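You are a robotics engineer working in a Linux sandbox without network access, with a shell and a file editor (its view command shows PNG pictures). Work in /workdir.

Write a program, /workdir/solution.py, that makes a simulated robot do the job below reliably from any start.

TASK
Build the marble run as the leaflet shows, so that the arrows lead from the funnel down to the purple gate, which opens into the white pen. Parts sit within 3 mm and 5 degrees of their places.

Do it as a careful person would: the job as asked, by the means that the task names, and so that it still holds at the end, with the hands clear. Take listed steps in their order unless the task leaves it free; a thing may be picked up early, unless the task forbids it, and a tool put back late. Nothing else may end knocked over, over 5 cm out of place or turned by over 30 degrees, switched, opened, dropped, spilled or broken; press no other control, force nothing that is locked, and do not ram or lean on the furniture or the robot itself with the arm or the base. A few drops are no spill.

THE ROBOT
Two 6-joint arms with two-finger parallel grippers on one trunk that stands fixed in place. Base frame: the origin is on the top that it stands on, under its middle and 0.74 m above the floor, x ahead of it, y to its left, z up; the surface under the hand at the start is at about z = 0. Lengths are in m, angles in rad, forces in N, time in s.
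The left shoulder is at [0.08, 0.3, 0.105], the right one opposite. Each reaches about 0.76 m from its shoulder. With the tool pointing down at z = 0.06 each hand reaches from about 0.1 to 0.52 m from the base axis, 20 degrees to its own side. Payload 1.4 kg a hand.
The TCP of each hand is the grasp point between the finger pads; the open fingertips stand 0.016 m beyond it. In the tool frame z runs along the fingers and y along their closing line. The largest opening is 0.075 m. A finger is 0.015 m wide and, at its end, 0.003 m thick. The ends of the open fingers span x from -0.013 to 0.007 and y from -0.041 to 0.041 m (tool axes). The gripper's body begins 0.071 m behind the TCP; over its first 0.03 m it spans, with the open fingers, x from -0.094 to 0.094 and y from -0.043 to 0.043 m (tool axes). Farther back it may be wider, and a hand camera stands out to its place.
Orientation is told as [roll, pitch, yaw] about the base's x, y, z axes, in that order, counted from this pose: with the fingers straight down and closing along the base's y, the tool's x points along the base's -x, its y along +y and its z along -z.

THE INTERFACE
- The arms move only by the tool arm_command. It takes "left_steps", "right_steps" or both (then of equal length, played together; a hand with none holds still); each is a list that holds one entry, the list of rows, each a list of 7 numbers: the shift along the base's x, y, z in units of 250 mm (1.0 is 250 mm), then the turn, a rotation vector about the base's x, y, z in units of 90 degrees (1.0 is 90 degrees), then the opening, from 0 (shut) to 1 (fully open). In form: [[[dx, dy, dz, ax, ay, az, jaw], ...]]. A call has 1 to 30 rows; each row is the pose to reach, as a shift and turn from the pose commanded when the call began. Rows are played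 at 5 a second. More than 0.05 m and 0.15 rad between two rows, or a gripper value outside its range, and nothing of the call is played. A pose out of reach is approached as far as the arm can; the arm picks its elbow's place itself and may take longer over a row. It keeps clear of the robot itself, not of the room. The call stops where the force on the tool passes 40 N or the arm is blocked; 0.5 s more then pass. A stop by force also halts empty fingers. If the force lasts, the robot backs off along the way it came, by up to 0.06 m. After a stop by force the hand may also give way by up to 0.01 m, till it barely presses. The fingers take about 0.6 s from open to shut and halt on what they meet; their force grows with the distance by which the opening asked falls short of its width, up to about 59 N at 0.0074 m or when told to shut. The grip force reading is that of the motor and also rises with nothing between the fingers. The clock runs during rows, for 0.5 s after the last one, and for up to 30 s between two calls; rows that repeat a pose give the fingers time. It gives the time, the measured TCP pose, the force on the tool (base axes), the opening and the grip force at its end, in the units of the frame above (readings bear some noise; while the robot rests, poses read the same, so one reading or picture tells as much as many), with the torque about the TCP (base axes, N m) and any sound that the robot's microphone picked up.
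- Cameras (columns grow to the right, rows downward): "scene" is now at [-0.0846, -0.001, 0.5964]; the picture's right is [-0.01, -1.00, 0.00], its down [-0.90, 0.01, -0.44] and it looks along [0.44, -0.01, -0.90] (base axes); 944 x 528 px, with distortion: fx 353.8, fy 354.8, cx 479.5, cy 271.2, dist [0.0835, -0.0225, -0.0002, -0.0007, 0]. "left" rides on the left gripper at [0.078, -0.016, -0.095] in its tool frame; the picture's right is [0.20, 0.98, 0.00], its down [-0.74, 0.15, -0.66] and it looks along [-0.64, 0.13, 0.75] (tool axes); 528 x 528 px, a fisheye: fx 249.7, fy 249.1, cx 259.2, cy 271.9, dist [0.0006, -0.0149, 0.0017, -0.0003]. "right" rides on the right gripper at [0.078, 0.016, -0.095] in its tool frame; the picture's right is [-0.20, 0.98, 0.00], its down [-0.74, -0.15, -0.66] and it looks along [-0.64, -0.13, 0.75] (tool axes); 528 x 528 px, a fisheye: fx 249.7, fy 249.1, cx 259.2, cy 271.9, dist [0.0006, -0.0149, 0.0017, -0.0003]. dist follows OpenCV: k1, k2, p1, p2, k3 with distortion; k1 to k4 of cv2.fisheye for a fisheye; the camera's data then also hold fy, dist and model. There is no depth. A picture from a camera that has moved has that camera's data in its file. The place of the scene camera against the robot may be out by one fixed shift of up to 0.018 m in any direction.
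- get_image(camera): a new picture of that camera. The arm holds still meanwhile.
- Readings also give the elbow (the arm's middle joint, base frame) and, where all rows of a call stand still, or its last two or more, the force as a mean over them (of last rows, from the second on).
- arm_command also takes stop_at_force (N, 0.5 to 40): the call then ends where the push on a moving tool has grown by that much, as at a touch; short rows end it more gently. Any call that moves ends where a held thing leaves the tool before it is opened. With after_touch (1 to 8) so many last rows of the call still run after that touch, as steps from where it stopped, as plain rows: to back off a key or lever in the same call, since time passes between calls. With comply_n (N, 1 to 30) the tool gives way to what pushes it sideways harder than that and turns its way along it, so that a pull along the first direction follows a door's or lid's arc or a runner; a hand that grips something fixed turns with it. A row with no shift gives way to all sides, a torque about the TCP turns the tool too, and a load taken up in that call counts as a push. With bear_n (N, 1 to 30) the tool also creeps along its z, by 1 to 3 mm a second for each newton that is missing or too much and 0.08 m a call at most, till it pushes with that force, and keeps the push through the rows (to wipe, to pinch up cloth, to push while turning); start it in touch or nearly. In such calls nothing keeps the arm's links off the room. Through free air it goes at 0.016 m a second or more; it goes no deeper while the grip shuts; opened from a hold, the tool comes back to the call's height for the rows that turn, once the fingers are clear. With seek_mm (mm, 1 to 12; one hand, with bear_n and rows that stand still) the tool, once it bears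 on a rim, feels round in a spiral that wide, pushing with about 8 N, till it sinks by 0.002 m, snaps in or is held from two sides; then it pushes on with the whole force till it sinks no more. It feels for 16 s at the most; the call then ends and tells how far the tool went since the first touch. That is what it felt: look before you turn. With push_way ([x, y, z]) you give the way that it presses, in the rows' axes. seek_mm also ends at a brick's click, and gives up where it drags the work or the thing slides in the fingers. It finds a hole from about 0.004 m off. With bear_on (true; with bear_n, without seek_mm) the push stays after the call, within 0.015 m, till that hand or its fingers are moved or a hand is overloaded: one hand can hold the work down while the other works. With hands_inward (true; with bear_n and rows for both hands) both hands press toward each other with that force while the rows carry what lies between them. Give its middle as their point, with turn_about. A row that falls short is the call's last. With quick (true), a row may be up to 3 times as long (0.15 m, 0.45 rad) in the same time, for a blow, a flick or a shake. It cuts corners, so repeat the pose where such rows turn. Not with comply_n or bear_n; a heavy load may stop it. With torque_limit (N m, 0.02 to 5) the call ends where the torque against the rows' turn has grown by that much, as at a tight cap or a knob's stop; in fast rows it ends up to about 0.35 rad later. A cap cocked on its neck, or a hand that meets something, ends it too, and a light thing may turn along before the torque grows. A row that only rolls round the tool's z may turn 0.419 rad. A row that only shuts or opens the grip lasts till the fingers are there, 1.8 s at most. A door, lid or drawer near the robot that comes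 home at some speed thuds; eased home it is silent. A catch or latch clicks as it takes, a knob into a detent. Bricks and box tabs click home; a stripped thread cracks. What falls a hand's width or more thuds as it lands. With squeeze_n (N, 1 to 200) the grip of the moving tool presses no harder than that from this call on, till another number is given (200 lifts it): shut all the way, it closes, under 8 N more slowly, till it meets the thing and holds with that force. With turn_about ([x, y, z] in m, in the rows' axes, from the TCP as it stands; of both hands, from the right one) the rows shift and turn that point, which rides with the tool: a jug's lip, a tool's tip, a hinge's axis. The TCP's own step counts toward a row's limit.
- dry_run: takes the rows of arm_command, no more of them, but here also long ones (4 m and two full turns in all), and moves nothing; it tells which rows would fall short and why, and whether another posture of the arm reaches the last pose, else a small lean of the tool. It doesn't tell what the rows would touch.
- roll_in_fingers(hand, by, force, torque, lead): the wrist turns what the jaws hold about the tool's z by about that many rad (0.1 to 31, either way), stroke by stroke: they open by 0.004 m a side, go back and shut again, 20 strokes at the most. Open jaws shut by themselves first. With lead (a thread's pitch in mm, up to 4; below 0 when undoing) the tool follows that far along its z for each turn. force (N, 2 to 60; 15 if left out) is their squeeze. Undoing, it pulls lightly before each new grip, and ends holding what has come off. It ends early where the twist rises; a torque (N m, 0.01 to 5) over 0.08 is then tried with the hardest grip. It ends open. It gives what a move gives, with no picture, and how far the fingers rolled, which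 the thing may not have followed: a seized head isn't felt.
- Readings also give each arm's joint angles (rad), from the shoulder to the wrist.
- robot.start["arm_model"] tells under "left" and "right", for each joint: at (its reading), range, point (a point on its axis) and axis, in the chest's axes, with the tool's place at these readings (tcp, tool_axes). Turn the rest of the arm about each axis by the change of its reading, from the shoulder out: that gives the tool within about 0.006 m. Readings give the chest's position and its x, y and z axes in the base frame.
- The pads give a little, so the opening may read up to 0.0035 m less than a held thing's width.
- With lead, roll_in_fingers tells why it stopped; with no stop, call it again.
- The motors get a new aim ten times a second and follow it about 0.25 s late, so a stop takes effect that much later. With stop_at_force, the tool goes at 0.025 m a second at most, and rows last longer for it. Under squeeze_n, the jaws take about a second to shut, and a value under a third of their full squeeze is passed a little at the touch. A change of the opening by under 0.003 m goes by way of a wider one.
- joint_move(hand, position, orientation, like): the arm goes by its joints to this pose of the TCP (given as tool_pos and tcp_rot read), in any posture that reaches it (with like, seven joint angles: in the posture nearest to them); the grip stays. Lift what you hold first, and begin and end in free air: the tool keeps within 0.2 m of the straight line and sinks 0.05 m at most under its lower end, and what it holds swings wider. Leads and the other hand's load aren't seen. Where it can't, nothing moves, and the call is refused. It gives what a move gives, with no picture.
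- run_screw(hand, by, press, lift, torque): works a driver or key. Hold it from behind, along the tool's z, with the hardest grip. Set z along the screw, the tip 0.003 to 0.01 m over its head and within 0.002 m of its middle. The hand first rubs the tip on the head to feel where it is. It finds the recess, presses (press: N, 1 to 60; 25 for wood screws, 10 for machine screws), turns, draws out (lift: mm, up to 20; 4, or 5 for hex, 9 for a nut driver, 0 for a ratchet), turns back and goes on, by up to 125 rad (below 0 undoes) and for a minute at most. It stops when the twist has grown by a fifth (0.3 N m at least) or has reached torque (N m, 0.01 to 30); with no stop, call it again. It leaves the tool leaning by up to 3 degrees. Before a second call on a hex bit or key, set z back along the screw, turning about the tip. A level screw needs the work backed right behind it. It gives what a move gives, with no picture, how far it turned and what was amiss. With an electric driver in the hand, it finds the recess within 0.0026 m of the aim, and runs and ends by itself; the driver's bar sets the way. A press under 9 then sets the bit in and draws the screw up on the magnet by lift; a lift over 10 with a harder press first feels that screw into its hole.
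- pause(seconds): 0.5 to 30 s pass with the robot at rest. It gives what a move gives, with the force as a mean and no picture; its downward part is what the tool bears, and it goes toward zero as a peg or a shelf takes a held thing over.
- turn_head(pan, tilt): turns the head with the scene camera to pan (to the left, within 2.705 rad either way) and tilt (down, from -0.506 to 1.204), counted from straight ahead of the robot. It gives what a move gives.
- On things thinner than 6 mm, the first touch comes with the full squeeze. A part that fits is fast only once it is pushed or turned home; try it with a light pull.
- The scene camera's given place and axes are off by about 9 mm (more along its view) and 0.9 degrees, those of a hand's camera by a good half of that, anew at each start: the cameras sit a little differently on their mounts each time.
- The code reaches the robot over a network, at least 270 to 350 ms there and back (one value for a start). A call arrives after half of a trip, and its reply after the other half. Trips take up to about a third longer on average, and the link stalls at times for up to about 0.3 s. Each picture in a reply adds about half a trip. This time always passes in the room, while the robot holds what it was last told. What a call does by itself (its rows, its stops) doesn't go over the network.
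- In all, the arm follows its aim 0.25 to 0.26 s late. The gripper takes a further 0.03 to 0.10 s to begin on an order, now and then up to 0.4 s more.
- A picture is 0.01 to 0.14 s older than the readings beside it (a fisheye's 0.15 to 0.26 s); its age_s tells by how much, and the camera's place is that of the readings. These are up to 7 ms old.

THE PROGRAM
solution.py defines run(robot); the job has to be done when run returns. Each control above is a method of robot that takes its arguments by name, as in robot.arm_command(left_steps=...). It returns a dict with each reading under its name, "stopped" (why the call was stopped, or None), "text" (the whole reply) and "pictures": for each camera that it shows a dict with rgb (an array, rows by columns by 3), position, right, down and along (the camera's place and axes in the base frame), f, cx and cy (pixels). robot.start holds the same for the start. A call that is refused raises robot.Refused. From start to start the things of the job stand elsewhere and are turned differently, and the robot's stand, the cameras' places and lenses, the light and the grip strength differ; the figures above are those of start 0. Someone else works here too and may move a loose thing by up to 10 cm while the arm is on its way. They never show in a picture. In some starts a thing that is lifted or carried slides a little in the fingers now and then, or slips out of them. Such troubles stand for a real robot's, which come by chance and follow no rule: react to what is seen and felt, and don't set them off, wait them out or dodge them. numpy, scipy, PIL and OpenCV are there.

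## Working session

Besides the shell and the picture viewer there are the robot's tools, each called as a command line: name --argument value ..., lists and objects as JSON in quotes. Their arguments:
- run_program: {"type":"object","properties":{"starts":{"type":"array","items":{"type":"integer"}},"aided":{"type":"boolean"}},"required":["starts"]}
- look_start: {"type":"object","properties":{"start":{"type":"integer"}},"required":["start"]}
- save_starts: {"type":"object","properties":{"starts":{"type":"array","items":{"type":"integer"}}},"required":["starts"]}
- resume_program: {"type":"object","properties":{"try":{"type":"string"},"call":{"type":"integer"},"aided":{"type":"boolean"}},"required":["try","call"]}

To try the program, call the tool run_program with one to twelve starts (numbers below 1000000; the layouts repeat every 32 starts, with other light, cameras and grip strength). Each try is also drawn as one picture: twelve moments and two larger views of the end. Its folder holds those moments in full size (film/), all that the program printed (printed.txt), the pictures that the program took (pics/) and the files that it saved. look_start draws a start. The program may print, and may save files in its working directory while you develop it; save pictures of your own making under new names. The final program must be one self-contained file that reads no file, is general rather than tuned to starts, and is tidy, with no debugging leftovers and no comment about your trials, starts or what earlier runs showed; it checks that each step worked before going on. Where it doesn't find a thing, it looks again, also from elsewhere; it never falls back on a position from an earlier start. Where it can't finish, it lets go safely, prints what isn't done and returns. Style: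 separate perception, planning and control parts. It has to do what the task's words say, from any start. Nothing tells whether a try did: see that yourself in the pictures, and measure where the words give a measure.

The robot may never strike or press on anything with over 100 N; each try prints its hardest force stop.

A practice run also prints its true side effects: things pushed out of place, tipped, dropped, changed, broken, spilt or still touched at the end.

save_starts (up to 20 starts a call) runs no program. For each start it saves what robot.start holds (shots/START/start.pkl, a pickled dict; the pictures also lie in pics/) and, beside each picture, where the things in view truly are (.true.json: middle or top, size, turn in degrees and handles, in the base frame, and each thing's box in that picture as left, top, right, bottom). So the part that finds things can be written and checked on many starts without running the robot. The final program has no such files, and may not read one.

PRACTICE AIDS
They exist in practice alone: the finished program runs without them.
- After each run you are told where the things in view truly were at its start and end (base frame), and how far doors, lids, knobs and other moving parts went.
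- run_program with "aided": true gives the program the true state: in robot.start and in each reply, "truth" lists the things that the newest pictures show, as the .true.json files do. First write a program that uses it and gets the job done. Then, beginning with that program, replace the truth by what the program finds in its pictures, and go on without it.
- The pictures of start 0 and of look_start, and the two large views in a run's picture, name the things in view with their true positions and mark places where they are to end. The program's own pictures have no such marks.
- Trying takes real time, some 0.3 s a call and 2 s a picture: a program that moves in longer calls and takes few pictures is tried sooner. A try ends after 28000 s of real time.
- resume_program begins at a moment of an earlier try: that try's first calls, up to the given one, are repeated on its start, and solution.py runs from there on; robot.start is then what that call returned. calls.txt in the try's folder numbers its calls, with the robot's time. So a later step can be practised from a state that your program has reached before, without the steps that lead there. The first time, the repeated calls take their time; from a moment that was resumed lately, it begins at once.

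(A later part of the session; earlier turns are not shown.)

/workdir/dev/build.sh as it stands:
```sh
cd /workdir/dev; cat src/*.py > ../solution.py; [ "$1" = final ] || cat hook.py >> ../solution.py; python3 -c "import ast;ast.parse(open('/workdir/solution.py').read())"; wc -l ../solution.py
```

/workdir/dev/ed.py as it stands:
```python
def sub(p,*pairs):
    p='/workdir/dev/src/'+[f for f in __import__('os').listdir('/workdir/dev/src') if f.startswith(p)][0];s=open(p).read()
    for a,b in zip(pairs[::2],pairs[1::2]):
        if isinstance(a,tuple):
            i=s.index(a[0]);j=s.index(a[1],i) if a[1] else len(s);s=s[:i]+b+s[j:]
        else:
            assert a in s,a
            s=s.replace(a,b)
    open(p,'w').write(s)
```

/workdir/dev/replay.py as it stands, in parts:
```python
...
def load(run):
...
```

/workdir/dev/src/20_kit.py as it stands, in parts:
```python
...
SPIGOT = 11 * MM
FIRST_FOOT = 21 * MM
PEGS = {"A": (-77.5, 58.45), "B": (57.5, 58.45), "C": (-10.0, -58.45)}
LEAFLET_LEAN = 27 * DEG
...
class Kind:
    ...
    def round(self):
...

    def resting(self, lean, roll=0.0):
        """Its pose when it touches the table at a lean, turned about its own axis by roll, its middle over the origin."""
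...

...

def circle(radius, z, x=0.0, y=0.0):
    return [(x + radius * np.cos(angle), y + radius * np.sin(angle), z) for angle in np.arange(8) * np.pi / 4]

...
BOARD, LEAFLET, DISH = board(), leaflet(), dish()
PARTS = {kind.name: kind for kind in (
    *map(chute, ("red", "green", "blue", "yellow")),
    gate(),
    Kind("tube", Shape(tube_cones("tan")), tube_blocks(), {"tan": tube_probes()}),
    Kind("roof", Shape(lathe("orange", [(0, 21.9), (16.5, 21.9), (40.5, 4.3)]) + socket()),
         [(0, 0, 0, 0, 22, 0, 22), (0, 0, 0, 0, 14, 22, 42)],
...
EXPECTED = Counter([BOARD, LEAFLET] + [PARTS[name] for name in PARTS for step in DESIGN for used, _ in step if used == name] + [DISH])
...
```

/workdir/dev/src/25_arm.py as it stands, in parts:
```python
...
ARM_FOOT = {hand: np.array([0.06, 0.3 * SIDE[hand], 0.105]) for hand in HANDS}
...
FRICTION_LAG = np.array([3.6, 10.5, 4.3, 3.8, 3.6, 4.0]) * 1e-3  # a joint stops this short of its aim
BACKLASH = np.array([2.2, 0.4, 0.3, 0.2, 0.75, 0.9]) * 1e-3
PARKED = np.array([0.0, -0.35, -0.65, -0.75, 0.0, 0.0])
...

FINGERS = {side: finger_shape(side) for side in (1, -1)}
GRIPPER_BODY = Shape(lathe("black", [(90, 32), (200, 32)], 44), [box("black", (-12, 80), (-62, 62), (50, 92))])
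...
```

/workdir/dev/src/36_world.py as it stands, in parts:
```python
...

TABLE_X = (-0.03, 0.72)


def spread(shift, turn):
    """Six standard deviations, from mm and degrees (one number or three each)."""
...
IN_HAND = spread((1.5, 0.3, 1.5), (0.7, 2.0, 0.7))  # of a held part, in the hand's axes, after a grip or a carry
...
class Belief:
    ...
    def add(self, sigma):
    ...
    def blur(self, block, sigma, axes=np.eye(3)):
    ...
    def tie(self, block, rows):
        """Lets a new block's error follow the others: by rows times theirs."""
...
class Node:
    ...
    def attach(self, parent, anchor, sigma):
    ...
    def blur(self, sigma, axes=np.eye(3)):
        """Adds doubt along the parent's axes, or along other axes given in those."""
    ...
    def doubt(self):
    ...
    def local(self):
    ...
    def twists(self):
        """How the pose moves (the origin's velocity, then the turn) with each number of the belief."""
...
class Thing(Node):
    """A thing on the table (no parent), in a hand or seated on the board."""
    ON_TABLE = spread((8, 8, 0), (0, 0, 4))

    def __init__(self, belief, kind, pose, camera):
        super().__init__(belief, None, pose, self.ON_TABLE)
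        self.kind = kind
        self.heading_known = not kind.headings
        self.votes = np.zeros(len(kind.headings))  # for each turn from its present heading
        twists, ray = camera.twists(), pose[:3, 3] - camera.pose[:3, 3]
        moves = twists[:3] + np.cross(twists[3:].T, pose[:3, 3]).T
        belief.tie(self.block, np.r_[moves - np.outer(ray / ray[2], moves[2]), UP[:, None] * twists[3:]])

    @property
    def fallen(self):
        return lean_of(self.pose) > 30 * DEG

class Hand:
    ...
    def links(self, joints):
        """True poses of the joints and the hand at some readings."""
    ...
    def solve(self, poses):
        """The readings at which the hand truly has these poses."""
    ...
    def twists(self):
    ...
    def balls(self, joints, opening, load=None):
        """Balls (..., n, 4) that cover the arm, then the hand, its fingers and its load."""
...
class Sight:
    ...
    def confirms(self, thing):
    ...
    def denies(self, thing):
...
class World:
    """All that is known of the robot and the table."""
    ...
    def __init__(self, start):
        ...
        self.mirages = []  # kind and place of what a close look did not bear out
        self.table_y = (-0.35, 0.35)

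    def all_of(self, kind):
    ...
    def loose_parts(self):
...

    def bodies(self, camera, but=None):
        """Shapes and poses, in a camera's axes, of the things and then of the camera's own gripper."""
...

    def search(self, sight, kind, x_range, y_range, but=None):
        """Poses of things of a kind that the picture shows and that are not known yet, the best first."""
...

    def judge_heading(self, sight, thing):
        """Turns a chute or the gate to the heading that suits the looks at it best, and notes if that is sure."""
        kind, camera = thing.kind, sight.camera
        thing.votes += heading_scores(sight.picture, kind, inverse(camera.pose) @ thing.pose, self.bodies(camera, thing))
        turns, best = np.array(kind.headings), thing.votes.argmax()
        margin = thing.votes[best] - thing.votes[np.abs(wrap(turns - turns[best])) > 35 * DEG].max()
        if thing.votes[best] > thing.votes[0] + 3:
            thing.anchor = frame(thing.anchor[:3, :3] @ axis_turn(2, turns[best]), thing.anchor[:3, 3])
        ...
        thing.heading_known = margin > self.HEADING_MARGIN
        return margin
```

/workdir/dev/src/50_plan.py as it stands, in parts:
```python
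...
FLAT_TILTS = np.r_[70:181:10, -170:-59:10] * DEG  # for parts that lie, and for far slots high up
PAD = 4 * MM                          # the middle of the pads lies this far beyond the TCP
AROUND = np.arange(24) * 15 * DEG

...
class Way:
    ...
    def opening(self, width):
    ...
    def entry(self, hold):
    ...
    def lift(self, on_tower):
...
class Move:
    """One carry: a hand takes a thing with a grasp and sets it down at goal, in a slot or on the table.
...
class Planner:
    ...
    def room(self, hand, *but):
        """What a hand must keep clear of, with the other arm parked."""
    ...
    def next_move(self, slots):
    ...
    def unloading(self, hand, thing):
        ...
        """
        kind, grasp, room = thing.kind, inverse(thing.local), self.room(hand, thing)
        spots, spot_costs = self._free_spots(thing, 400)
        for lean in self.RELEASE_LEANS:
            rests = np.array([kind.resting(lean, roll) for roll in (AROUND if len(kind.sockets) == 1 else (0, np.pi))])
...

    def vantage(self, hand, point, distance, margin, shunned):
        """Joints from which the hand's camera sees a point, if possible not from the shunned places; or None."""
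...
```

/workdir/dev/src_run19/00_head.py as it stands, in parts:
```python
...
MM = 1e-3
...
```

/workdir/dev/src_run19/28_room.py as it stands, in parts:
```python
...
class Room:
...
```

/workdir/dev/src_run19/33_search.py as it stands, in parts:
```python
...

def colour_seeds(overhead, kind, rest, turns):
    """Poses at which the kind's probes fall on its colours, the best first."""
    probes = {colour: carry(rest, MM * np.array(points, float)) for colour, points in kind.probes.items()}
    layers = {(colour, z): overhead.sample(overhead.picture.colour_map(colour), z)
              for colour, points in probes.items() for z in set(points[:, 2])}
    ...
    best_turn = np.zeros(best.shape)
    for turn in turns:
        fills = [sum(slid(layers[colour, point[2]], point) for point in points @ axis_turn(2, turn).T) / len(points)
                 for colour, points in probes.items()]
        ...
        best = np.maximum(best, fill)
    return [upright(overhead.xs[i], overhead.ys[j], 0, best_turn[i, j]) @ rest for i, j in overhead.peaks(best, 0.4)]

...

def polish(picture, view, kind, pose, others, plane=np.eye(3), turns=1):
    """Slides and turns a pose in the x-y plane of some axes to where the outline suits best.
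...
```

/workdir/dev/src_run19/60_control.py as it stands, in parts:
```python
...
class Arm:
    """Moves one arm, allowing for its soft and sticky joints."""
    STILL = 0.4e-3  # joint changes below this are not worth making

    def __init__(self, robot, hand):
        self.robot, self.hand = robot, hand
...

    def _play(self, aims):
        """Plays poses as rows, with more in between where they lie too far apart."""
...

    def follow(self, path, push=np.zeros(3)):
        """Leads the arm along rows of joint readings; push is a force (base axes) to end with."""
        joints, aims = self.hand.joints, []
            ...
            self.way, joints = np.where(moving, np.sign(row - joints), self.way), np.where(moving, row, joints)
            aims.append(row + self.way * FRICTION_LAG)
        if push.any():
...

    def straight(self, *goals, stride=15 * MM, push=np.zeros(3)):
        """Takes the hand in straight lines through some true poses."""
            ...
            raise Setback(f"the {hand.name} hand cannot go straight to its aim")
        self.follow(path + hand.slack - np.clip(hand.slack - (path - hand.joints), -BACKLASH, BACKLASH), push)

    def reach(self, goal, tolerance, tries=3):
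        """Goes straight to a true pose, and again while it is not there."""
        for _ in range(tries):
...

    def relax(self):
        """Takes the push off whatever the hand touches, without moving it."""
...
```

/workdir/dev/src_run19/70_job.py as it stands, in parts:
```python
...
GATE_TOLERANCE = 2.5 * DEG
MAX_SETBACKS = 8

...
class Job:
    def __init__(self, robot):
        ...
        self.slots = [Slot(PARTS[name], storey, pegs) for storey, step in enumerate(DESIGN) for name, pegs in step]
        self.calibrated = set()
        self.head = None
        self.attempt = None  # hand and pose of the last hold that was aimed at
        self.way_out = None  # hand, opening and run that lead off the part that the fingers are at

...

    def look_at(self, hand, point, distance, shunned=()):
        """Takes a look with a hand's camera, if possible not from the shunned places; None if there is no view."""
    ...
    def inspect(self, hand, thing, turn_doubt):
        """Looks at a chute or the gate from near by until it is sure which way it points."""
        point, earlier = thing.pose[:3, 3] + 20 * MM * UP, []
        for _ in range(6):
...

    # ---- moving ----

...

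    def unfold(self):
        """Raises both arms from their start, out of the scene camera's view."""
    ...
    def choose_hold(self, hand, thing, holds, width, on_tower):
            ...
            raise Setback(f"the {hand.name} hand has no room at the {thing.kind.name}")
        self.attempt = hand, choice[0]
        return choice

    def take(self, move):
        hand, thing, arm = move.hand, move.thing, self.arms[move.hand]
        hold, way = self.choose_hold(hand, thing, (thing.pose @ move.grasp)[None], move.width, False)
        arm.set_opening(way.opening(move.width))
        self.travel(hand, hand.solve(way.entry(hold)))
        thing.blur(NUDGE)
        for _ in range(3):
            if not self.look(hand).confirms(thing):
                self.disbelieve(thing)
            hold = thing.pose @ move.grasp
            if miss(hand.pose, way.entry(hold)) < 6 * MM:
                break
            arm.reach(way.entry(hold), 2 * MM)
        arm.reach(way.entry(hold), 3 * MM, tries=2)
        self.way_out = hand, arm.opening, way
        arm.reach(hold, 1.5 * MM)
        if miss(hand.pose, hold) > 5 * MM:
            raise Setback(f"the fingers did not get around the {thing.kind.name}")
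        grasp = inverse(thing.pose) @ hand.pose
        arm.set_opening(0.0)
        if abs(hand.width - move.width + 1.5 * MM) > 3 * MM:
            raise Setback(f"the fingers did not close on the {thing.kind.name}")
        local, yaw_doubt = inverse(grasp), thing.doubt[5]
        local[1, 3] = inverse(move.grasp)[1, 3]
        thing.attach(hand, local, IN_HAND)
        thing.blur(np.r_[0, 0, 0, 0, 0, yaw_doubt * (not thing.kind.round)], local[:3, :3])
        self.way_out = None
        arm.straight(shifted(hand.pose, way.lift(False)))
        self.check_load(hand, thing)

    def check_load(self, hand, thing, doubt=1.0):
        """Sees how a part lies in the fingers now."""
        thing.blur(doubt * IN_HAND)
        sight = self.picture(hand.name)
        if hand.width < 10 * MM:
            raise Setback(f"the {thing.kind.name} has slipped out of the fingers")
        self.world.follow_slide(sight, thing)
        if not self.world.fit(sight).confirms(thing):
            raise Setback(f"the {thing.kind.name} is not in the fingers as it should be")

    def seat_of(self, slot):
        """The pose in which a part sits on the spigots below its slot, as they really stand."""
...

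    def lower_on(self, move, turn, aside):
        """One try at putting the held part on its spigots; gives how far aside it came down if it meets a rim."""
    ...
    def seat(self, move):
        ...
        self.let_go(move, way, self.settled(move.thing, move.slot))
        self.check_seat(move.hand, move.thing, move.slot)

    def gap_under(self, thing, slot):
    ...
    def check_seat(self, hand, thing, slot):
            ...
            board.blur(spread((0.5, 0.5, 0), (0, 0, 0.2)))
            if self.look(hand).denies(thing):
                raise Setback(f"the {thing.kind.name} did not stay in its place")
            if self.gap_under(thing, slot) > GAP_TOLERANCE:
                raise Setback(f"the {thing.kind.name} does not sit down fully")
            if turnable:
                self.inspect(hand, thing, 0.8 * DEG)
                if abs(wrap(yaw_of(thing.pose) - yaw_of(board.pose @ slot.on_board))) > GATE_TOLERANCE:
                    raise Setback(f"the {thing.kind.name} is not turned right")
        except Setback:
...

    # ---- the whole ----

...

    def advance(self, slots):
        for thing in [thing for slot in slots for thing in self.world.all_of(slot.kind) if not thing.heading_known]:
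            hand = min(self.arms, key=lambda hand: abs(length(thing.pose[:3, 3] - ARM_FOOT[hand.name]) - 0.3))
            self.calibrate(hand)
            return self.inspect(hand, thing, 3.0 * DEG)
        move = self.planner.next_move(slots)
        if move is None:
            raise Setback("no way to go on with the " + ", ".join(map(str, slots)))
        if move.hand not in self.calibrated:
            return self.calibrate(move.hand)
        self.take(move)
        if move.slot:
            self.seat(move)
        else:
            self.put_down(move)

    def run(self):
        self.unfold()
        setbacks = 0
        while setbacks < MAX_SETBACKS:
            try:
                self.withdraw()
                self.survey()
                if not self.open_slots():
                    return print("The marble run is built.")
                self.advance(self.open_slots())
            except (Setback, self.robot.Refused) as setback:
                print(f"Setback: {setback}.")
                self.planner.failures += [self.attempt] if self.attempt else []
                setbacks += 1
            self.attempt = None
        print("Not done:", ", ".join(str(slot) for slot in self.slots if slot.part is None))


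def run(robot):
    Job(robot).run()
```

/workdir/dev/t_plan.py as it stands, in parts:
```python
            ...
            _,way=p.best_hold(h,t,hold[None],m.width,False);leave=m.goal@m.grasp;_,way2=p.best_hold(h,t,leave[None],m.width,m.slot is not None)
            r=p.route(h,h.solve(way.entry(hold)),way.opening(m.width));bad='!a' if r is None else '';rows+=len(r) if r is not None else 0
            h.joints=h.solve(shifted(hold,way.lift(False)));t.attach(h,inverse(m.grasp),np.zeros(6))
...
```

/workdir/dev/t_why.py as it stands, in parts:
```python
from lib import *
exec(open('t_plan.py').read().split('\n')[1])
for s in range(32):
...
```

```bash
cd /workdir/dev; python3 - <<'E'
from ed import sub
sub('20',
('    def resting(self, lean','def circle('),
'''    def resting(self, turn):
        """Its pose when it touches the table at a turn, with its middle over the origin."""
        x, y, _ = turn @ [0, 0, self.shape.middle[2]]
        return frame(turn, (-x, -y, -(self.shape.points @ turn[2]).min()))

    @property
    def falls(self):
        """The poses in which it may come to lie after a fall."""
        turns = np.arange(18) * 20 * DEG if len(self.sockets) == 1 else (0, np.pi)
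        return [self.resting(axis_turn(2, turn) @ axis_turn(0, lean)) for lean in self.fallen_leans
                for turn in (turns if lean < 179 * DEG else turns[:1])]


''')
sub('33',
'''def colour_seeds(overhead, kind, rest, turns):
    """Poses at which the kind's probes fall on its colours, the best first."""
    probes = {colour: carry(rest, MM * np.array(points, float)) for colour, points in kind.probes.items()}
''','''def colour_seeds(overhead, kind):
    """Poses at which the kind's probes fall on its colours, the best first."""
    probes = {colour: MM * np.array(points, float) for colour, points in kind.probes.items()}
''','    for turn in turns:\n        fills','    for turn in kind.search_turns:\n        fills',
'best_turn[i, j]) @ rest for','best_turn[i, j]) for',
'def polish(','''def pale_seeds(overhead):
    """Poses at which something colourless stands out from the table, the best first."""
    bright = overhead.sample(np.log(overhead.picture.rgb.min(-1) + 0.05), 20 * MM)
    pale = cv2.erode(overhead.sample(overhead.picture.colour_map("cream"), 20 * MM), np.ones((3, 3)))
    uneven = ramp(cv2.morphologyEx(bright, cv2.MORPH_GRADIENT, np.ones((3, 3))), 0.04, 0.15)
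    return [upright(overhead.xs[i], overhead.ys[j]) for i, j in overhead.peaks(cv2.blur(pale * uneven, (13, 13)), 0.25)]


def polish(''')
sub('36',
'''        self.heading_known = not kind.headings
''','''        self.heading_known = not kind.headings
        self.stance_known = True  # whether it stands or lies
''',
'''        belief.tie(self.block, np.r_[moves - np.outer(ray / ray[2], moves[2]), UP[:, None] * twists[3:]])
''','''        belief.tie(self.block, np.r_[moves - np.outer(ray / ray[2], moves[2]), UP[:, None] * twists[3:]])
        self.blur(self.ASKEW * (pose[2, 3] > MM))
''',
'''    ON_TABLE = spread((8, 8, 0), (0, 0, 4))
''','''    ON_TABLE = spread((8, 8, 0), (0, 0, 4))
    ASKEW = spread((0, 0, 2), (3, 3, 3))  # more, if it does not simply stand there
''',
'''        self.table_y = (-0.35, 0.35)
''','''        self.lost = {}     # kind: where such a part was when it went missing
        self.table_y = (-0.35, 0.35)
''',
'''    def bodies(self, camera, but=None):''','''    def tower(self):
        return [thing for thing in self.things if self.board in (thing, thing.parent)]

    def forget(self, thing):
        self.things.remove(thing)
        self.lost[thing.kind] = thing.pose[:3, 3]

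    def bodies(self, camera, but=None):''',
('    def search(self, sight','    def judge_heading'),
'''    def _seeds(self, sight, kind, taken):
        """Rough poses at which the picture may show a kind; one that went missing may lie, or be on the board."""
        margin, eye = kind.shape.reach + 20 * MM, sight.camera.pose[:3, 3]
        overhead = Overhead(sight.picture, inverse(sight.camera.pose),
                            *((low - margin, high + margin) for low, high in (TABLE_X, self.table_y)))

        def usable(seeds):
            seeds = [seed for seed in seeds if TABLE_X[0] < seed[0, 3] < TABLE_X[1] and self.table_y[0] < seed[1, 3] < self.table_y[1]]
            if kind in self.lost:
                raised = [shifted(seed, (eye - seed[:3, 3]) * BOARD_TOP / eye[2]) for seed in seeds]
                deck = Room([(BOARD.blocks[:1], self.board.pose)])
                seeds = [high if deck.gaps(high[None, :3, 3])[0] < MM else low for low, high in zip(seeds, raised)]
            return list(itertools.islice((seed for seed in seeds if not taken.holds(kind, seed)), 16))

        seeds = usable(colour_seeds(overhead, kind) if kind.probes else rim_seeds(overhead, 27.5 * MM, 42 * MM))
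        if kind not in self.lost:
            return seeds
        blobs = seeds[:3] if kind.probes else sorted(
            usable(pale_seeds(overhead)), key=lambda seed: length(seed[:3, 3] - self.lost[kind]))[:5]
        return seeds + [blob @ fall for blob in blobs for fall in kind.falls]

    def search(self, sight, kind):
        """Poses of things of a kind that the picture shows and that are not known yet, the best first."""
        taken = Room([(thing.kind.blocks, thing.pose) for thing in self.things])
        seeds = self._seeds(sight, kind, taken)
        if kind is LEAFLET:
            return seeds[:1]
        view, others, trials, found = inverse(sight.camera.pose), self.bodies(sight.camera), [], []
        for seed in seeds:
            lying = lean_of(seed) > FALLEN
            score, pose, _ = polish(sight.picture, view, kind, seed, others, turns=3 if lying else 1)
            disproved = sum(seen is kind and length(place - pose[:3, 3]) < 12 * MM for seen, place in self.mirages)
            trials.append((score - 0.15 * disproved - 0.05 * lying, pose))
        for score, pose in sorted(trials, key=lambda trial: -trial[0]):
            if score > 0.45 and not taken.holds(kind, pose):
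                found.append(pose)
                taken.add(kind.blocks, pose)
        return found

    def missing(self):
        return EXPECTED - Counter(thing.kind for thing in self.things)

    def complete(self, sight):
        """Adds those of the missing things that the picture clearly shows."""
        known = len(self.things)
        for kind, count in self.missing().items():
            for pose in self.search(sight, kind)[:count]:
                self.things.append(Thing(self.belief, kind, pose, sight.camera))
                self.things[-1].stance_known = kind not in self.lost or length(pose[:3, 3] - sight.camera.pose[:3, 3]) < 0.35
        if len(self.things) > known:
            self.fit(sight)
            self.things[known:] = [thing for thing in self.things[known:]
                                   if thing.kind in (LEAFLET, DISH) or sight.support.get(thing, 0) >= 0.55]

    def follow_board(self, sight):
        """Moves the board, with all that is on it, to where the picture shows it, if it has been shifted."""
        board, camera, trials = self.board, sight.camera, []
        anchor = board.anchor
        for x, y in itertools.product(np.roll(np.arange(-5, 6), -5) * 24 * MM, repeat=2):
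            board.anchor = shifted(anchor, (x, y, 0))
            trials.append(polish(sight.picture, inverse(camera.pose), BOARD, board.pose, self.bodies(camera, board), turns=3))
        board.anchor = anchor
        score, pose, _ = max(trials, key=lambda trial: trial[0])
        if score > trials[0][2] + 0.2:
            board.attach(None, pose, Thing.ON_TABLE)
            self.fit(sight)

    def follow_slide(self, sight, thing):
        """Moves a held part along the finger pads to where the picture shows it, if it has slid there."""
        hand, camera = thing.parent, sight.camera
        pads = frame(hand.pose[:3, :3] @ axis_turn(0, np.pi / 2), carry(hand.pose, -PAD * UP[None])[0])
        trials = []
        for pivot in np.array([0, -18, 18, -36, 36]) * DEG:
            trials.append(polish(sight.picture, inverse(camera.pose), thing.kind,
                                 pads @ upright(0, 0, 0, pivot) @ inverse(pads) @ thing.pose,
                                 self.bodies(camera, thing), pads[:3, :3], turns=4))
            if trials[0][0] > 0.5:
                break
        score, pose, _ = max(trials, key=lambda trial: trial[0])
        if score > trials[0][2] + 0.12:
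            thing.attach(hand, inverse(hand.pose) @ pose, IN_HAND)

''',
'lean_of(self.pose) > 30 * DEG','lean_of(self.pose) > FALLEN',
'TABLE_X = (-0.03, 0.72)\n','TABLE_X = (-0.03, 0.72)\nFALLEN = 35 * DEG  # a part that leans by more does not tip back on to its foot\n')
sub('20','FIRST_FOOT = 21 * MM\n','BOARD_TOP = 20 * MM\nFIRST_FOOT = 21 * MM\n')
sub('25','FINGERS = {side','PAD = 4 * MM  # the middle of the pads lies this far beyond the TCP\nFINGERS = {side')
sub('50','PAD = 4 * MM                          # the middle of the pads lies this far beyond the TCP\n','',
('        for lean in self.RELEASE_LEANS:','    def vantage'),
'''        rolls = axis_turn(2, AROUND if len(kind.sockets) == 1 else (0, np.pi))
        for turns in [axis_turn(0, lean) @ rolls for lean in self.RELEASE_LEANS] + [thing.local[None, :3, :3]]:
            rests = np.array([kind.resting(turn) for turn in turns])
            rests = rests[lean_of(rests @ grasp) < 62 * DEG]
            goals = spots[:, None] @ rests[::1 if kind.round else 1 + len(rests) // 6]
            costs = spot_costs[:, None] + self.rate(hand, goals @ grasp, width, False, room, 0.5)[0]
            if np.isfinite(costs).any():
                return Move(hand, thing, grasp, width, goals.reshape(-1, 4, 4)[costs.argmin()], None, costs.min())
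        return None

''',
'kind, grasp, room = thing.kind, inverse(thing.local), self.room(hand, thing)\n        spots, spot_costs','kind, grasp, width, room = thing.kind, inverse(thing.local), hand.width + PAD_GIVE, self.room(hand, thing)\n        spots, spot_costs')
sub('25','FINGERS = {side','PAD_GIVE = 1.5 * MM  # the opening reads this much less than a held width\nFINGERS = {side')
sub('60',
'''    def _play(self, aims):''','''    def rest(self):
        """Lets the arm and the fingers come to rest after a mishap, which may also have changed its command."""
        self._note(self.robot.pause(seconds=0.5))
        self.in_step = False

    def _play(self, aims):''',
'''    def follow(self, path, push=np.zeros(3)):
        """Leads the arm along rows of joint readings; push is a force (base axes) to end with."""''',
'''    def follow(self, path, push=np.zeros(3), extra=0.0):
        """Leads the arm along rows of joint readings, aiming extra beyond them; push is a force to end with."""''',
'aims.append(row + self.way * FRICTION_LAG)','aims.append(row + self.way * FRICTION_LAG + extra)',
'stride=15 * MM, push=np.zeros(3)):','stride=15 * MM, push=np.zeros(3), extra=0.0):',
'-BACKLASH, BACKLASH), push)','-BACKLASH, BACKLASH), push, extra)',
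('        """Goes straight to a true pose, and again','    def relax'),
'''        """Goes straight to a true pose, and again while it is not there, urging the joints that fell short."""
        extra = np.zeros(6)
        for _ in range(tries):
            if miss(self.hand.pose, goal) > tolerance:
                self.straight(goal, extra=extra)
                short = self.hand.solve(goal) - self.hand.joints
                extra = np.clip(extra + short, -self.URGE, self.URGE) * (short * self.way > 0)

''',
'''    STILL = 0.4e-3  # joint changes below this are not worth making
''','''    STILL = 0.4e-3  # joint changes below this are not worth making
    URGE = 0.02     # the most by which a joint is aimed beyond its usual lag
''')
E
cat t5.py replay.py
```

```text
"""t5.py RUN lo hi: timeline of arm moves, looks and setbacks"""
from replay import *
import builtins
run,lo,hi=sys.argv[1],int(sys.argv[2]),int(sys.argv[3]);D='-d' in sys.argv
r=Fake(run);job=Job(r);w=job.world;play=Arm._play
def who(): 
    f=[];k=2
    while len(f)<2:
        n=sys._getframe(k).f_code.co_name;k+=1
        if n not in('follow','straight','reach','look','p2','fit2','travel'): f.append(n)
        if n=='run': break
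    return '/'.join(f)
def p2(self,aims):
    try: play(self,aims)
    finally:
        if r.i>=lo and r.i<=hi and '-l' not in sys.argv:
            h=self.hand;o=self.readings
            print(r.i,h.name[0],who(),len(aims),'P',h.pose[:3,3]/MM,'F',np.round(o[h.name+'_force']),'q',h.joints.round(2).tolist() if '-q' in sys.argv else '','w%.1f'%(h.width/MM),o['stopped'] or '',[l[:200] for l in o['text'].split('\n') if any(x in l for x in('sound','heard','reach','meet','thud'))] or '')
    if r.i>hi: raise End
Arm._play=p2
fit=World.fit
def fit2(self,s):
    if r.i>hi: raise End
    fit(self,s)
    if r.i>=lo:
        cam=[k for k,v in w.cameras.items() if v is s.camera][0]
        if cam!='scene':
            near=sorted([t for t in s.shown if s.shown[t]>0],key=lambda t:length(t.pose[:3,3]-s.camera.parent.pose[:3,3]))[:2]
            e={t:(d,y) for t,d,y in errors(w,r.truth,near)}
            print(r.i,'  look',who(),' '.join(f"{t.kind.name[:3]}:{s.support[t]:.2f}/{s.shown[t]}"+(f"{e[t][0]}{e[t][1]:.0f}" if t in e else '') for t in near))
        else: print(r.i,'  scene',len(w.things),' '.join(f"{t.kind.name[:3]}:{s.support[t]:.2f}/{s.shown[t]}" for t in s.shown if s.support[t]<.5 and s.shown[t]>5))
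        if D: cv2.imwrite(f'/workdir/v/r{r.i}.jpg',draw(w,s,2))
    return s
World.fit=fit2
nm=Planner.next_move
def nm2(self,slots):
    m=nm(self,slots)
    if r.i>=lo and m: print(r.i,'MOVE',m.hand.name,m.thing.kind.name,m.thing.pose[:3,3]/MM,'->',m.slot or m.goal[:3,3]/MM,'tilt %.0f cost %.1f'%(np.arctan2(m.grasp[2,0],m.grasp[2,2])/DEG,m.cost))
    return m
Planner.next_move=nm2
si=Setback.__init__
def si2(self,*a): si(self,*a);builtins.print(r.i,'SETBACK',*a)
Setback.__init__=si2
_p=print
def print(*a,**k):
    if not str(a[0]).startswith('Setback'): _p(*a,**k)
np.set_printoptions(precision=1)
try: job.run()
except End as e: print('end',e)
"""replay.py RUN [first last] [-d]: runs the current code on a try's recorded replies."""
from lib import *
class End(BaseException): pass
def load(run):
    a=str(run).split('_');d=glob.glob(f'/workdir/runs/{int(a[0]):03d}_'+('start'+a[1] if a[1:] else '*'))[0];f=open(d+'/log.pkl','rb');L=[]
    while True:
        try: L.append(pickle.load(f))
        except Exception: break
    return d,L
class Fake:
    class Refused(Exception): pass
    def __init__(s,run):
        s.d,s.L=load(run);s.i=0;s.files=sorted(f for f in glob.glob(s.d+'/pics/*.png') if '/000_' not in f)
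        s.start=s.L[0][2];s.truth=s.start.get('truth')
        for c,p in s.start['pictures'].items(): p['rgb']=cv2.imread(f'{s.d}/pics/000_{c}.png')[...,::-1]
    def __getattr__(s,name):
        def call(**k):
            s.i+=1
            if s.i>=len(s.L): raise End('log ends')
            n,kk,o=s.L[s.i]
            if n!=name or k.get('camera')!=kk.get('camera'): raise End(f'diverges at {s.i}: {name} vs {n}')
            if 'refused' in o: raise s.Refused(o['refused'])
            if n=='get_image': o=dict(o);o['pictures']={k['camera']:dict(o['pictures'][k['camera']],rgb=cv2.imread(s.files.pop(0))[...,::-1])}
            s.truth=o.get('truth',s.truth);s.out=o
            return o
        return call
def errors(w,truth,things):
    out=[]
    for t in things:
        c=[x for x in truth or [] if NAMES.get(x['name']) is t.kind]
        if not c or t.kind is LEAFLET: continue
        mid=carry(t.pose,t.kind.shape.middle[None])[0];x=min(c,key=lambda x:length(mid-x['centre']));d=(mid-x['centre'])/MM
        if length(d)<40: out.append((t,d,wrap(yaw_of(t.pose)-x['yaw']*DEG)/DEG))
    return out
if __name__=='__main__':
    a=[x for x in sys.argv[1:] if x[0]!='-'];r=Fake(a[0]);lo,hi=(int(a[1]),int(a[2])) if len(a)>2 else (0,9999);job=Job(r);w=job.world
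    fit=World.fit
    def fit2(self,sight):
        if r.i>hi: raise End('done')
        t0=time.time();fit(self,sight)
        if r.i>=lo:
            cam=[k for k,v in w.cameras.items() if v is sight.camera][0];who=sys._getframe(2).f_code.co_name
            E=errors(w,r.truth,[t for t in w.things if sight.shown.get(t,0)>12])
            near=sorted([t for t in sight.shown if sight.shown[t]>12],key=lambda t:length(t.pose[:3,3]-(sight.camera.parent.pose if cam!='scene' else sight.camera.pose)[:3,3]))
            e={t:(d,y) for t,d,y in E}
            txt=' '.join(f"{t.kind.name[:3]}:{sight.support[t]:.2f}"+(f"{e[t][0].round(1)}"+(f"{e[t][1]:.0f}" if not t.kind.round else '') if t in e else '') for t in near[:2 if cam!='scene' else 0])
            weak=' '.join(f"{t.kind.name[:3]}:{sight.support[t]:.2f}" for t in near[2 if cam!='scene' else 0:] if sight.support[t]<.55)
            print(r.i,cam[0],who[:9],txt,'| n',len(near),'err',np.mean([d for _,d,_ in E],0).round(1) if E else '',('weak '+weak) if weak else '')
            if '-d' in sys.argv: cv2.imwrite(f'/workdir/v/r{r.i}.jpg',draw(w,sight,2))
        return sight
    World.fit=fit2
    jh=World.judge_heading
    def jh2(self,s,t):
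        m=jh(self,s,t)
        if r.i>=lo: print('   heading',t.kind.name,round(m),t.heading_known,(t.doubt[5]/DEG).round(1))
        return m
    World.judge_heading=jh2
    try: job.run()
    except End as e: print(e)
    except Setback as e: print('Setback',r.i,e)
```

```bash
cd /workdir/dev; python3 - <<'E'
from ed import sub
sub('36','deck = Room([(BOARD.blocks[:1], self.board.pose)])','deck = Room([(BOARD.blocks[:1], board.pose) for board in self.all_of(BOARD)])',
'''        taken = Room([(thing.kind.blocks, thing.pose) for thing in self.things])
        seeds = self._seeds(sight, kind, taken)
        if kind is LEAFLET:
            return seeds[:1]
''','''        if kind is LEAFLET:
            return self._seeds(sight, kind, Room())[:1]
        taken = Room([(thing.kind.blocks, thing.pose) for thing in self.things])
''','        for seed in seeds:\n            lying','        for seed in self._seeds(sight, kind, taken):\n            lying')
sub('70','MAX_SETBACKS = 8','MAX_SETBACKS = 12',
'''        self.head = None
''','''        self.head = None
        self.searched = None  # what was still missing after the last full search
''',
('    def forget(self, thing):','    def look_at('),
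'''    def forget(self, thing):
        self.world.forget(thing)
        for slot in self.slots:
            if slot.part is thing:
                slot.part = None

    def disbelieve(self, thing, sight):
        """Gives up a part that a close look does not bear out; the same look may show where it is now."""
        self.world.mirages.append((thing.kind, thing.pose[:3, 3]))
        self.forget(thing)
        self.world.complete(sight)
        raise Setback(f"the {thing.kind.name} is not to be seen where it was")

    def all_found(self):
        missing = self.world.missing() - Counter([DISH])
        return not missing or missing == self.searched

    def survey(self):
        """Brings the belief up to date with the table, looking from elsewhere for what is missing."""
        world, doubted = self.world, []
        for outlook in OUTLOOKS:
            sight = self.scene(outlook)
            if not world.things:
                world.table_y = table_edges(sight.picture, inverse(sight.camera.pose))
            else:
                world.fit(sight)
            if world.all_of(BOARD) and not sight.confirms(world.board):
                world.follow_board(sight)
            for thing in filter(sight.denies, world.loose_parts()):
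                print(f"The {thing.kind.name} is no longer where it was.")
                self.forget(thing)
            doubted += [slot.part for slot in self.slots if sight.denies(slot.part) and slot.part not in doubted]
            world.complete(sight)
            if self.all_found():
                break
        self.park_both()
        if not world.all_of(BOARD):
            raise Setback("the board is not to be seen")
        for thing in doubted:
            self.verify(thing)
        for hand in self.arms:
            self.scout(hand)
        self.searched = world.missing() - Counter([DISH])

    def scout(self, hand):
        """While a part is missing, looks for it with a hand's camera, first where it was last."""
        world = self.world
        last = [world.lost[kind] * [1, 1, 0] for kind in world.missing() if kind in world.lost]
        for point in last + [np.array([x, y * SIDE[hand.name], 0]) for x, y in SCOUTED]:
            if self.all_found() or not set(world.missing()) & set(PARTS.values()):
                break
            self.calibrate(hand)
            if sight := self.look_at(hand, point, 0.15):
                world.complete(sight)
        self.park(hand)

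    def hands_for(self, thing):
        """Yields the hands that may look at a thing, the handier first, with the other one parked."""
        for hand in sorted(self.arms, key=lambda hand: abs(length(thing.pose[:3, 3] - ARM_FOOT[hand.name]) - 0.3)):
            self.park_both()
            self.calibrate(hand)
            yield hand

    def close_look(self, thing):
        for hand in self.hands_for(thing):
            if sight := self.look_at(hand, carry(thing.pose, thing.kind.shape.middle[None])[0], 0.1):
                return sight
        return None

    def verify(self, thing):
        """Looks from near by at a seated part that the scene camera did not see in its place."""
        sight = self.close_look(thing)
        if sight and sight.denies(thing):
            self.disbelieve(thing, sight)
        self.park_both()

    def examine(self, thing):
        """Finds a part that had gone missing anew from near by, where it shows whether it stands or lies."""
        thing.stance_known = True
        if sight := self.close_look(thing):
            self.forget(thing)
            self.world.complete(sight)
            if thing.kind in self.world.missing():
                self.world.mirages.append((thing.kind, thing.pose[:3, 3]))
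                raise Setback(f"the {thing.kind.name} is not to be seen from near by")

''',
('        point, earlier = thing.pose[:3, 3] + 20','    # ---- moving'),
'''        point, earlier = carry(thing.pose, 20 * MM * UP[None])[0], []
        for _ in range(6):
            if thing.heading_known and thing.doubt[5] < turn_doubt:
                break
            behind_spout = [point - thing.pose[:3, 0] + UP] * (2 if thing.votes.any() and len(thing.kind.sockets) == 1 else 0)
            thing.blur(NUDGE * (thing.parent is None))
            sight = self.look_at(hand, point, 0.06, earlier + behind_spout)
            if sight is None:
                break
            if sight.denies(thing):
                self.disbelieve(thing, sight)
            earlier.append(hand.camera.pose[:3, 3])
            self.world.judge_heading(sight, thing)
            self.world.fit(sight)

    def find_heading(self, thing):
        for hand in self.hands_for(thing):
            self.inspect(hand, thing, 3.0 * DEG)
            if thing.heading_known:
                break
        thing.heading_known = True

    def recheck_heading(self, sight, thing):
        """Lets one more look judge which way a part points."""
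        if thing.kind.headings:
            before = thing.pose
            self.world.judge_heading(sight, thing, least=25 * DEG)
            thing.heading_known = True
            if miss(before, thing.pose) > 10 * MM:
                raise Setback(f"the {thing.kind.name} points another way than it seemed to")

''',
'''    def unfold(self):''','''    def park_both(self):
        """Parks the arm that is out of its place first."""
        for hand in sorted(self.arms, key=lambda hand: -np.abs(hand.joints - PARKED).max()):
            self.park(hand)

    def unfold(self):''',
('    def take(self, move):','    def seat_of('),
'''    def take(self, move):
        hand, thing, arm = move.hand, move.thing, self.arms[move.hand]
        on_tower = thing.pose[2, 3] > FIRST_FOOT / 2
        hold, way = self.choose_hold(hand, thing, (thing.pose @ move.grasp)[None], move.width, on_tower)
        arm.set_opening(way.opening(move.width))
        self.travel(hand, hand.solve(way.entry(hold)))
        thing.blur(NUDGE)
        for _ in range(3):
            sight = self.look(hand)
            if not sight.confirms(thing):
                self.disbelieve(thing, sight)
            hold = thing.pose @ move.grasp
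            if miss(hand.pose, way.entry(hold)) < 6 * MM:
                break
            arm.reach(way.entry(hold), 2 * MM)
        self.recheck_heading(sight, thing)
        arm.reach(way.entry(hold), 3 * MM, tries=2)
        self.way_out = hand, arm.opening, way
        arm.reach(hold, 1.5 * MM)
        if miss(hand.pose, hold) > 6 * MM:
            raise Setback(f"the fingers did not get around the {thing.kind.name}")
        grasp = inverse(thing.pose) @ hand.pose
        arm.set_opening(0.0)
        if abs(hand.width + PAD_GIVE - move.width) > 3 * MM:
            raise Setback(f"the fingers did not close on the {thing.kind.name}")
        local, yaw_doubt = inverse(grasp), thing.doubt[5]
        local[1, 3] = inverse(move.grasp)[1, 3]
        thing.attach(hand, local, IN_HAND)
        thing.blur(np.r_[0, 0, 0, 0, 0, yaw_doubt * (not thing.kind.round)], local[:3, :3])
        self.way_out = None
        arm.straight(shifted(hand.pose, way.lift(on_tower)))
        self.check_load(hand, thing)

    def check_load(self, hand, thing, doubt=1.0, insist=True):
        """Sees how a part lies in the fingers now."""
        thing.blur(doubt * IN_HAND)
        sight = self.picture(hand.name)
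        if hand.width < EMPTY:
            raise Setback(f"the {thing.kind.name} has slipped out of the fingers")
        self.world.follow_slide(sight, thing)
        if not self.world.fit(sight).confirms(thing) and insist:
            raise Setback(f"the {thing.kind.name} is not in the fingers as it should be")
        return sight

''',
('        self.check_load(hand, thing)\n        return turn, way','    def lower_on('),
'''        sight, tower = self.check_load(hand, thing, insist=on_tower), self.world.tower()
        if on_tower and any(map(sight.denies, tower)) and not any(map(sight.confirms, tower)):
            raise Setback("the board is not to be seen where it was")
        return turn, way

    def put_down(self, move):
        hand, thing, arm = move.hand, move.thing, self.arms[move.hand]
        turn, way = self.bring(move)
        hold = move.goal @ turn @ inverse(thing.local)
        arm.reach(shifted(hold, 5 * MM * UP), 2 * MM)
        arm.straight(hold, stride=4 * MM, push=-3.0 * UP)
        self.let_go(move, way, thing.pose if thing.fallen else upright(*thing.pose[:2, 3], 0, yaw_of(thing.pose)))
        sight = self.look(hand)
        if not sight.confirms(thing):
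            self.disbelieve(thing, sight)

    def unload(self, hand, thing):
        move = self.planner.unloading(hand, thing)
        if move is None:
            raise Setback(f"there is no free place for the {thing.kind.name}")
        self.put_down(move)

''',
'''        self.check_seat(move.hand, move.thing, move.slot)
''','''        if move.slot in self.slots:
            self.check_seat(move.hand, move.thing, move.slot)
''',
'''            if self.look(hand).denies(thing):
                raise Setback(f"the {thing.kind.name} did not stay in its place")
''','''            sight = self.look(hand)
            if sight.denies(thing):
                raise Setback(f"the {thing.kind.name} did not stay in its place")
            self.recheck_heading(sight, thing)
''',
'''                self.inspect(hand, thing, 0.8 * DEG)
''','''                self.inspect(hand, thing, 0.8 * DEG)
                thing.heading_known = True
''',
('            if hand.width < 10 * MM:\n                self.forget','    # ---- the whole'),
'''            if hand.width < EMPTY:
                self.forget(thing)
            else:
                self.unload(hand, thing)
        self.park_both()

''',
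('    def advance(self, slots):','def run(robot)'),
'''    def advance(self, slots):
        """Takes the next step toward filling these slots."""
        for thing in self.world.loose_parts():
            if not thing.stance_known:
                return self.examine(thing)
            if not thing.heading_known and thing.kind in [slot.kind for slot in slots]:
                return self.find_heading(thing)
        move = self.planner.next_move(slots)
        if move is None:
            raise Setback("no way to go on with the " + ", ".join(map(str, slots)))
        if move.hand not in self.calibrated:
            return self.calibrate(move.hand)
        if not move.thing.heading_known:
            return self.find_heading(move.thing)
        self.take(move)
        if move.slot:
            self.seat(move)
        elif move.goal is None:
            self.unload(move.hand, move.thing)
        else:
            self.put_down(move)

    def step(self):
        self.withdraw()
        self.survey()
        if self.open_slots():
            self.advance(self.open_slots())
        else:
            self.built = True

    def attempt(self, action):
        """Whether an action went through; a setback is told and noted for the plans that follow."""
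        self.aimed_at = None
        try:
            action()
            return True
        except (Setback, self.robot.Refused) as setback:
            print(f"Setback: {setback}.")
        self.planner.failures += [self.aimed_at] if self.aimed_at else []
        self.searched = None
        for arm in self.arms.values():
            arm.rest()
        return False

    def run(self):
        self.attempt(self.unfold)
        setbacks = 0
        for _ in range(MAX_STEPS):
            setbacks += not self.attempt(self.step)
            if self.built:
                return print("The marble run is built.")
            if setbacks == MAX_SETBACKS:
                break
        any(self.attempt(self.withdraw) for _ in range(3))
        print("Not done:", ", ".join(str(slot) for slot in self.slots if slot.part is None))


''',
'        self.attempt = None  # hand and pose of the last hold that was aimed at\n','        self.aimed_at = None  # hand and pose of the last hold that was chosen\n',
'self.attempt = hand, choice[0]','self.aimed_at = hand, choice[0]',
'        self.calibrated = set()\n','        self.built = False\n        self.calibrated = set()\n',
'MAX_SETBACKS = 12\n','EMPTY = 10 * MM  # shut fingers that read less hold nothing\nMAX_SETBACKS = 12\nMAX_STEPS = 100\n')
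sub('36','def judge_heading(self, sight, thing):','def judge_heading(self, sight, thing, least=0.0):',
'''        """Turns a chute or the gate to the heading that suits the looks at it best, and notes if that is sure."""''',
'''        """Turns a chute or the gate to the heading that suits the looks at it best, and notes if that is sure.

        Turns under least are left out.
        """''',
'if thing.votes[best] > thing.votes[0] + 3:','if thing.votes[best] > thing.votes[0] + 3 and abs(wrap(turns[best])) > least:',
'        return margin\n','')
E
grep -n "judge_heading\|heading_known" src/*.py | head -30; sed -n '/def check_seat/,/def withdraw/p' src/70_job.py
```

```text
src/36_world.py:91:        self.heading_known = not kind.headings
src/36_world.py:274:            unsure = np.array([not getattr(mover, "heading_known", True) for mover in movers])
src/36_world.py:416:    def judge_heading(self, sight, thing, least=0.0):
src/36_world.py:429:        thing.heading_known = margin > self.HEADING_MARGIN
src/70_job.py:162:            if thing.heading_known and thing.doubt[5] < turn_doubt:
src/70_job.py:172:            self.world.judge_heading(sight, thing)
src/70_job.py:178:            if thing.heading_known:
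src/70_job.py:180:        thing.heading_known = True
src/70_job.py:186:            self.world.judge_heading(sight, thing, least=25 * DEG)
src/70_job.py:187:            thing.heading_known = True
src/70_job.py:389:                thing.heading_known = True
src/70_job.py:422:            if not thing.heading_known and thing.kind in [slot.kind for slot in slots]:
src/70_job.py:429:        if not move.thing.heading_known:
    def check_seat(self, hand, thing, slot):
        """Measures how a part sits that has been let go; unless it sits right, it stays a loose one."""
        board, turnable = self.world.board, bool(thing.kind.headings) and len(slot.pegs) == 1

        def attach(sigma):
            thing.attach(board, inverse(board.pose) @ self.settled(thing, slot), sigma)

        try:
            attach(spread((0.7, 0.7, 2.0), (1.0, 1.0, 3.0 if turnable else 0.3)))
            board.blur(spread((0.5, 0.5, 0), (0, 0, 0.2)))
            sight = self.look(hand)
            if sight.denies(thing):
                raise Setback(f"the {thing.kind.name} did not stay in its place")
            self.recheck_heading(sight, thing)
            if self.gap_under(thing, slot) > GAP_TOLERANCE:
                raise Setback(f"the {thing.kind.name} does not sit down fully")
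            if turnable:
                self.inspect(hand, thing, 0.8 * DEG)
                thing.heading_known = True
                if abs(wrap(yaw_of(thing.pose) - yaw_of(board.pose @ slot.on_board))) > GATE_TOLERANCE:
                    raise Setback(f"the {thing.kind.name} is not turned right")
        except Setback:
            thing.attach(None, thing.pose, spread(1.0, 0.7))
            raise
        attach(spread(0.3, (0.3, 0.3, 1.0 if turnable else 0.15)))
        slot.part = thing

    def withdraw(self):
```

```bash
cd /workdir/dev; python3 - <<'E'
from ed import sub
sub('70',('        thing.stance_known = True\n        if sight','    def look_at('),
'''        world, count = self.world, len(self.world.all_of(thing.kind))
        thing.stance_known = True
        if sight := self.close_look(thing):
            self.forget(thing)
            world.complete(sight)
            if len(world.all_of(thing.kind)) < count:
                world.things.append(thing)
                if not sight.confirms(thing):
                    self.disbelieve(thing, sight)

''')
s=open('t_plan.py').read()
s=s.replace("bad='!a' if r is None else '';","bad='!a' if r is None else '';r is None and pickle.dump((s,[(x.kind.name,x.pose) for x in w.things],h.name,h.joints,h.solve(way.entry(hold)),way.opening(m.width),w.table_y),open('/tmp/route.pkl','wb'));")
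open('t_plan.py','w').write(s)
E
python3 t_plan.py 20 | cut -c1-300; cat > t11.py <<'E'
from lib import *
s,T,hn,j0,j1,op,ty=pickle.load(open('/tmp/route.pkl','rb'))
K={k.name:k for k in EXPECTED}
st=pickle.load(open(f'/workdir/shots/{s}/start.pkl','rb'));w=World(st);w.table_y=ty
w.things=[Thing(w.belief,K[n],P,w.cameras['left']) for n,P in T];p=Planner(w);h=w.hands[hn];h.joints=j0
print([(n,P[:3,3].round(2).tolist()) for n,P in T]);room=p.room(h)
for j in (j0,j1,PARKED): print(j,h.links(j)[-1,:3,3],p.clearance(h,j[None],op,room)/MM)
J=np.linspace(j0,j1,12);print(p.clearance(h,J,op,room)/MM)
J=np.linspace(PARKED,j1,12);print(p.clearance(h,J,op,room)/MM)
print(p.route(h,j1,op) is None);h.joints=PARKED.copy();print(p.route(h,j1,op) is None)
E
python3 t11.py
```

```text
20 gaL0 tuL10 tuL10 tuL20 blR30> blL10 tuL20 grL10>(4) grR40 tuL30w01 yeR10>(6) yeL30w01 tuL40 reL10>(6) reL40w01 roR45 fuL45w01 roL40(5)!a!bw10 554 45
[('board', [0.25, 0.27, 0.0]), ('gate', [0.31, 0.26, 0.02]), ('blue chute', [0.25, 0.29, 0.06]), ('green chute', [0.19, 0.26, 0.1]), ('yellow chute', [0.25, 0.23, 0.13]), ('red chute', [0.25, 0.29, 0.17]), ('tube', [0.19, 0.33, 0.13]), ('tube', [0.19, 0.19, 0.17]), ('tube', [0.19, 0.19, 0.06]), ('tube', [0.31, 0.26, 0.1]), ('tube', [0.19, 0.19, 0.02]), ('tube', [0.19, 0.33, 0.02]), ('funnel', [0.19, 0.33, 0.21]), ('roof', [0.55, 0.61, 0.0]), ('roof', [0.19, 0.19, 0.21]), ('leaflet', [0.52, 0.28, 0.0])]
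[ 0.01 -0.88  0.22 -0.11  0.18  0.18] [0.17 0.32 0.27] [10.26]
[ 0.71  1.07 -0.96 -0.48 -0.61 -0.98] [0.53 0.62 0.04] [15.65]
[ 0.   -0.35 -0.65 -0.75  0.    0.  ] [0.32 0.3  0.59] [60.]
[ 10.26  19.77  50.41  48.01  46.46  37.61   8.58 -17.86 -36.49 -30.26  -9.37  15.65]
[ 60.    60.    53.48  31.88  10.09 -11.05 -29.8  -43.74 -40.12 -25.22  -3.79  15.65]
True
True
```

```bash
cd /workdir/dev; cat >> t11.py <<'E'
ends=np.array([PARKED,j1]);N=p._waypoints(h,ends);c=p.clearance(h,N,op,room)
print(len(N),(c>0.015).sum())
for n,cc in list(zip(N,c))[:22]:
    print(n,round(cc/MM),(p.clearance(h,np.linspace(j1,n,10),op,room)/MM).round())
b=h.balls(j1,op);g=room.gaps(b[:,:3],b[:,3]);print(g.argmin(),b[g.argmin()])
E
python3 t11.py | tail -25
```

```text
True
66 44
[ 0.   -0.48 -0.59 -0.68 -0.    0.  ] 60 [ 16. -11. -34. -42. -23.   3.  32.  60.  60.  60.]
[ 0.76  1.03 -1.03 -0.32 -0.63 -1.04] 20 [16. 16. 17. 17. 18. 18. 19. 19. 20. 20.]
[ 0.   -0.35 -0.65 -0.75  0.    0.  ] 60 [ 16.  -9. -32. -46. -32.  -9.  17.  44.  60.  60.]
[ 0.71  0.86 -0.91 -0.52 -0.52 -0.98] -5 [16. 14. 13. 11.  8.  5.  2. -0. -3. -5.]
[ 0.   -0.35 -0.65 -0.75  0.    0.  ] 60 [ 16.  -9. -32. -46. -32.  -9.  17.  44.  60.  60.]
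[ 0.71  0.64 -0.87 -0.56 -0.43 -0.98] -16 [ 16.  13.   8.   2.  -3.  -7. -10. -13. -15. -16.]
[ 0.   -0.35 -0.65 -0.75  0.    0.  ] 60 [ 16.  -9. -32. -46. -32.  -9.  17.  44.  60.  60.]
[ 0.71  0.29 -0.79 -0.63 -0.27 -0.98] 3 [ 16.   9.  -1.  -9. -13. -16. -17. -13.  -6.   3.]
[ 0.   -0.35 -0.65 -0.75  0.    0.  ] 60 [ 16.  -9. -32. -46. -32.  -9.  17.  44.  60.  60.]
[ 0.71 -0.35 -0.65 -0.75  0.   -0.98] 60 [ 16.   1. -12. -17. -11.   4.  24.  46.  60.  60.]
[ 0.38  0.27 -0.81 -0.5  -0.31 -0.52] -6 [ 16.   5. -10. -23. -33. -39. -39. -31. -19.  -6.]
[ 0.35  0.25 -0.78 -0.63 -0.26 -0.49] -4 [ 16.   4. -12. -25. -35. -41. -39. -30. -17.  -4.]
[ 0.35  0.15 -0.76 -0.65 -0.21 -0.49] 14 [ 16.   2. -14. -27. -36. -39. -30. -18.  -2.  14.]
[ 0.35 -0.03 -0.72 -0.69 -0.14 -0.49] 43 [ 16.  -0. -18. -30. -36. -29. -14.   4.  23.  43.]
[ 0.35 -0.35 -0.65 -0.75  0.   -0.49] 60 [ 16.  -4. -22. -32. -24.  -4.  19.  44.  60.  60.]
[ 0.25 -0.15 -0.66 -0.52 -0.2  -0.78] 60 [ 16.  -3. -23. -35. -37. -22.  -3.  19.  41.  60.]
[ 0.32 -0.22 -0.83 -0.6  -0.47 -0.21] 60 [ 16.  -3. -21. -33. -31. -15.   5.  28.  51.  60.]
[-0.06 -0.31 -0.67 -0.72  0.09 -0.15] 60 [ 16.  -9. -34. -48. -35. -13.  13.  39.  60.  60.]
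[ 0.22 -0.22 -0.53 -0.57  0.11  0.11] 60 [ 16.  -4. -24. -37. -34. -18.   4.  27.  51.  60.]
[ 0.59  0.32 -0.86 -0.7  -0.59 -0.76] -7 [ 16.   8.  -4. -13. -20. -25. -27. -23. -16.  -7.]
[ 0.56  0.66 -1.06 -0.49 -0.44 -0.69] -35 [ 16.  11.   4.  -3. -10. -17. -22. -27. -31. -35.]
[ 0.43  0.4  -0.57 -0.46 -0.61 -0.41] -24 [ 16.   7.  -6. -18. -27. -35. -40. -40. -33. -24.]
5 [0.2  0.42 0.19 0.05]
```

```bash
cd /workdir/dev; python3 - <<'E'
from ed import sub
sub('50','''        nodes = np.concatenate(raised + [np.mean(raised, 1), between, [PARKED]])
''','''        swung = [postures + [swing, 0, 0, 0, 0, 0] for postures in (ends, raised[0], raised[-1]) for swing in (-0.5, -0.2, 0.2, 0.5)]
        nodes = np.concatenate(raised + swung + [np.mean(raised, 1), between, [PARKED]])
''','"""Postures above the two ends, between them and scattered about."""','"""Postures above the two ends, beside them, between them and scattered about."""')
sub('25','(1, (0, 0, 0.18), 0.05))  # joint','(1, (0, 0, 0.18), 0.05), (1, (0, 0, 0.11), 0.042))  # joint')
E
python3 t11.py | head -8 | tail -2; bash build.sh; cp -r src src_run24
```

```text
True
True
2327 ../solution.py
```

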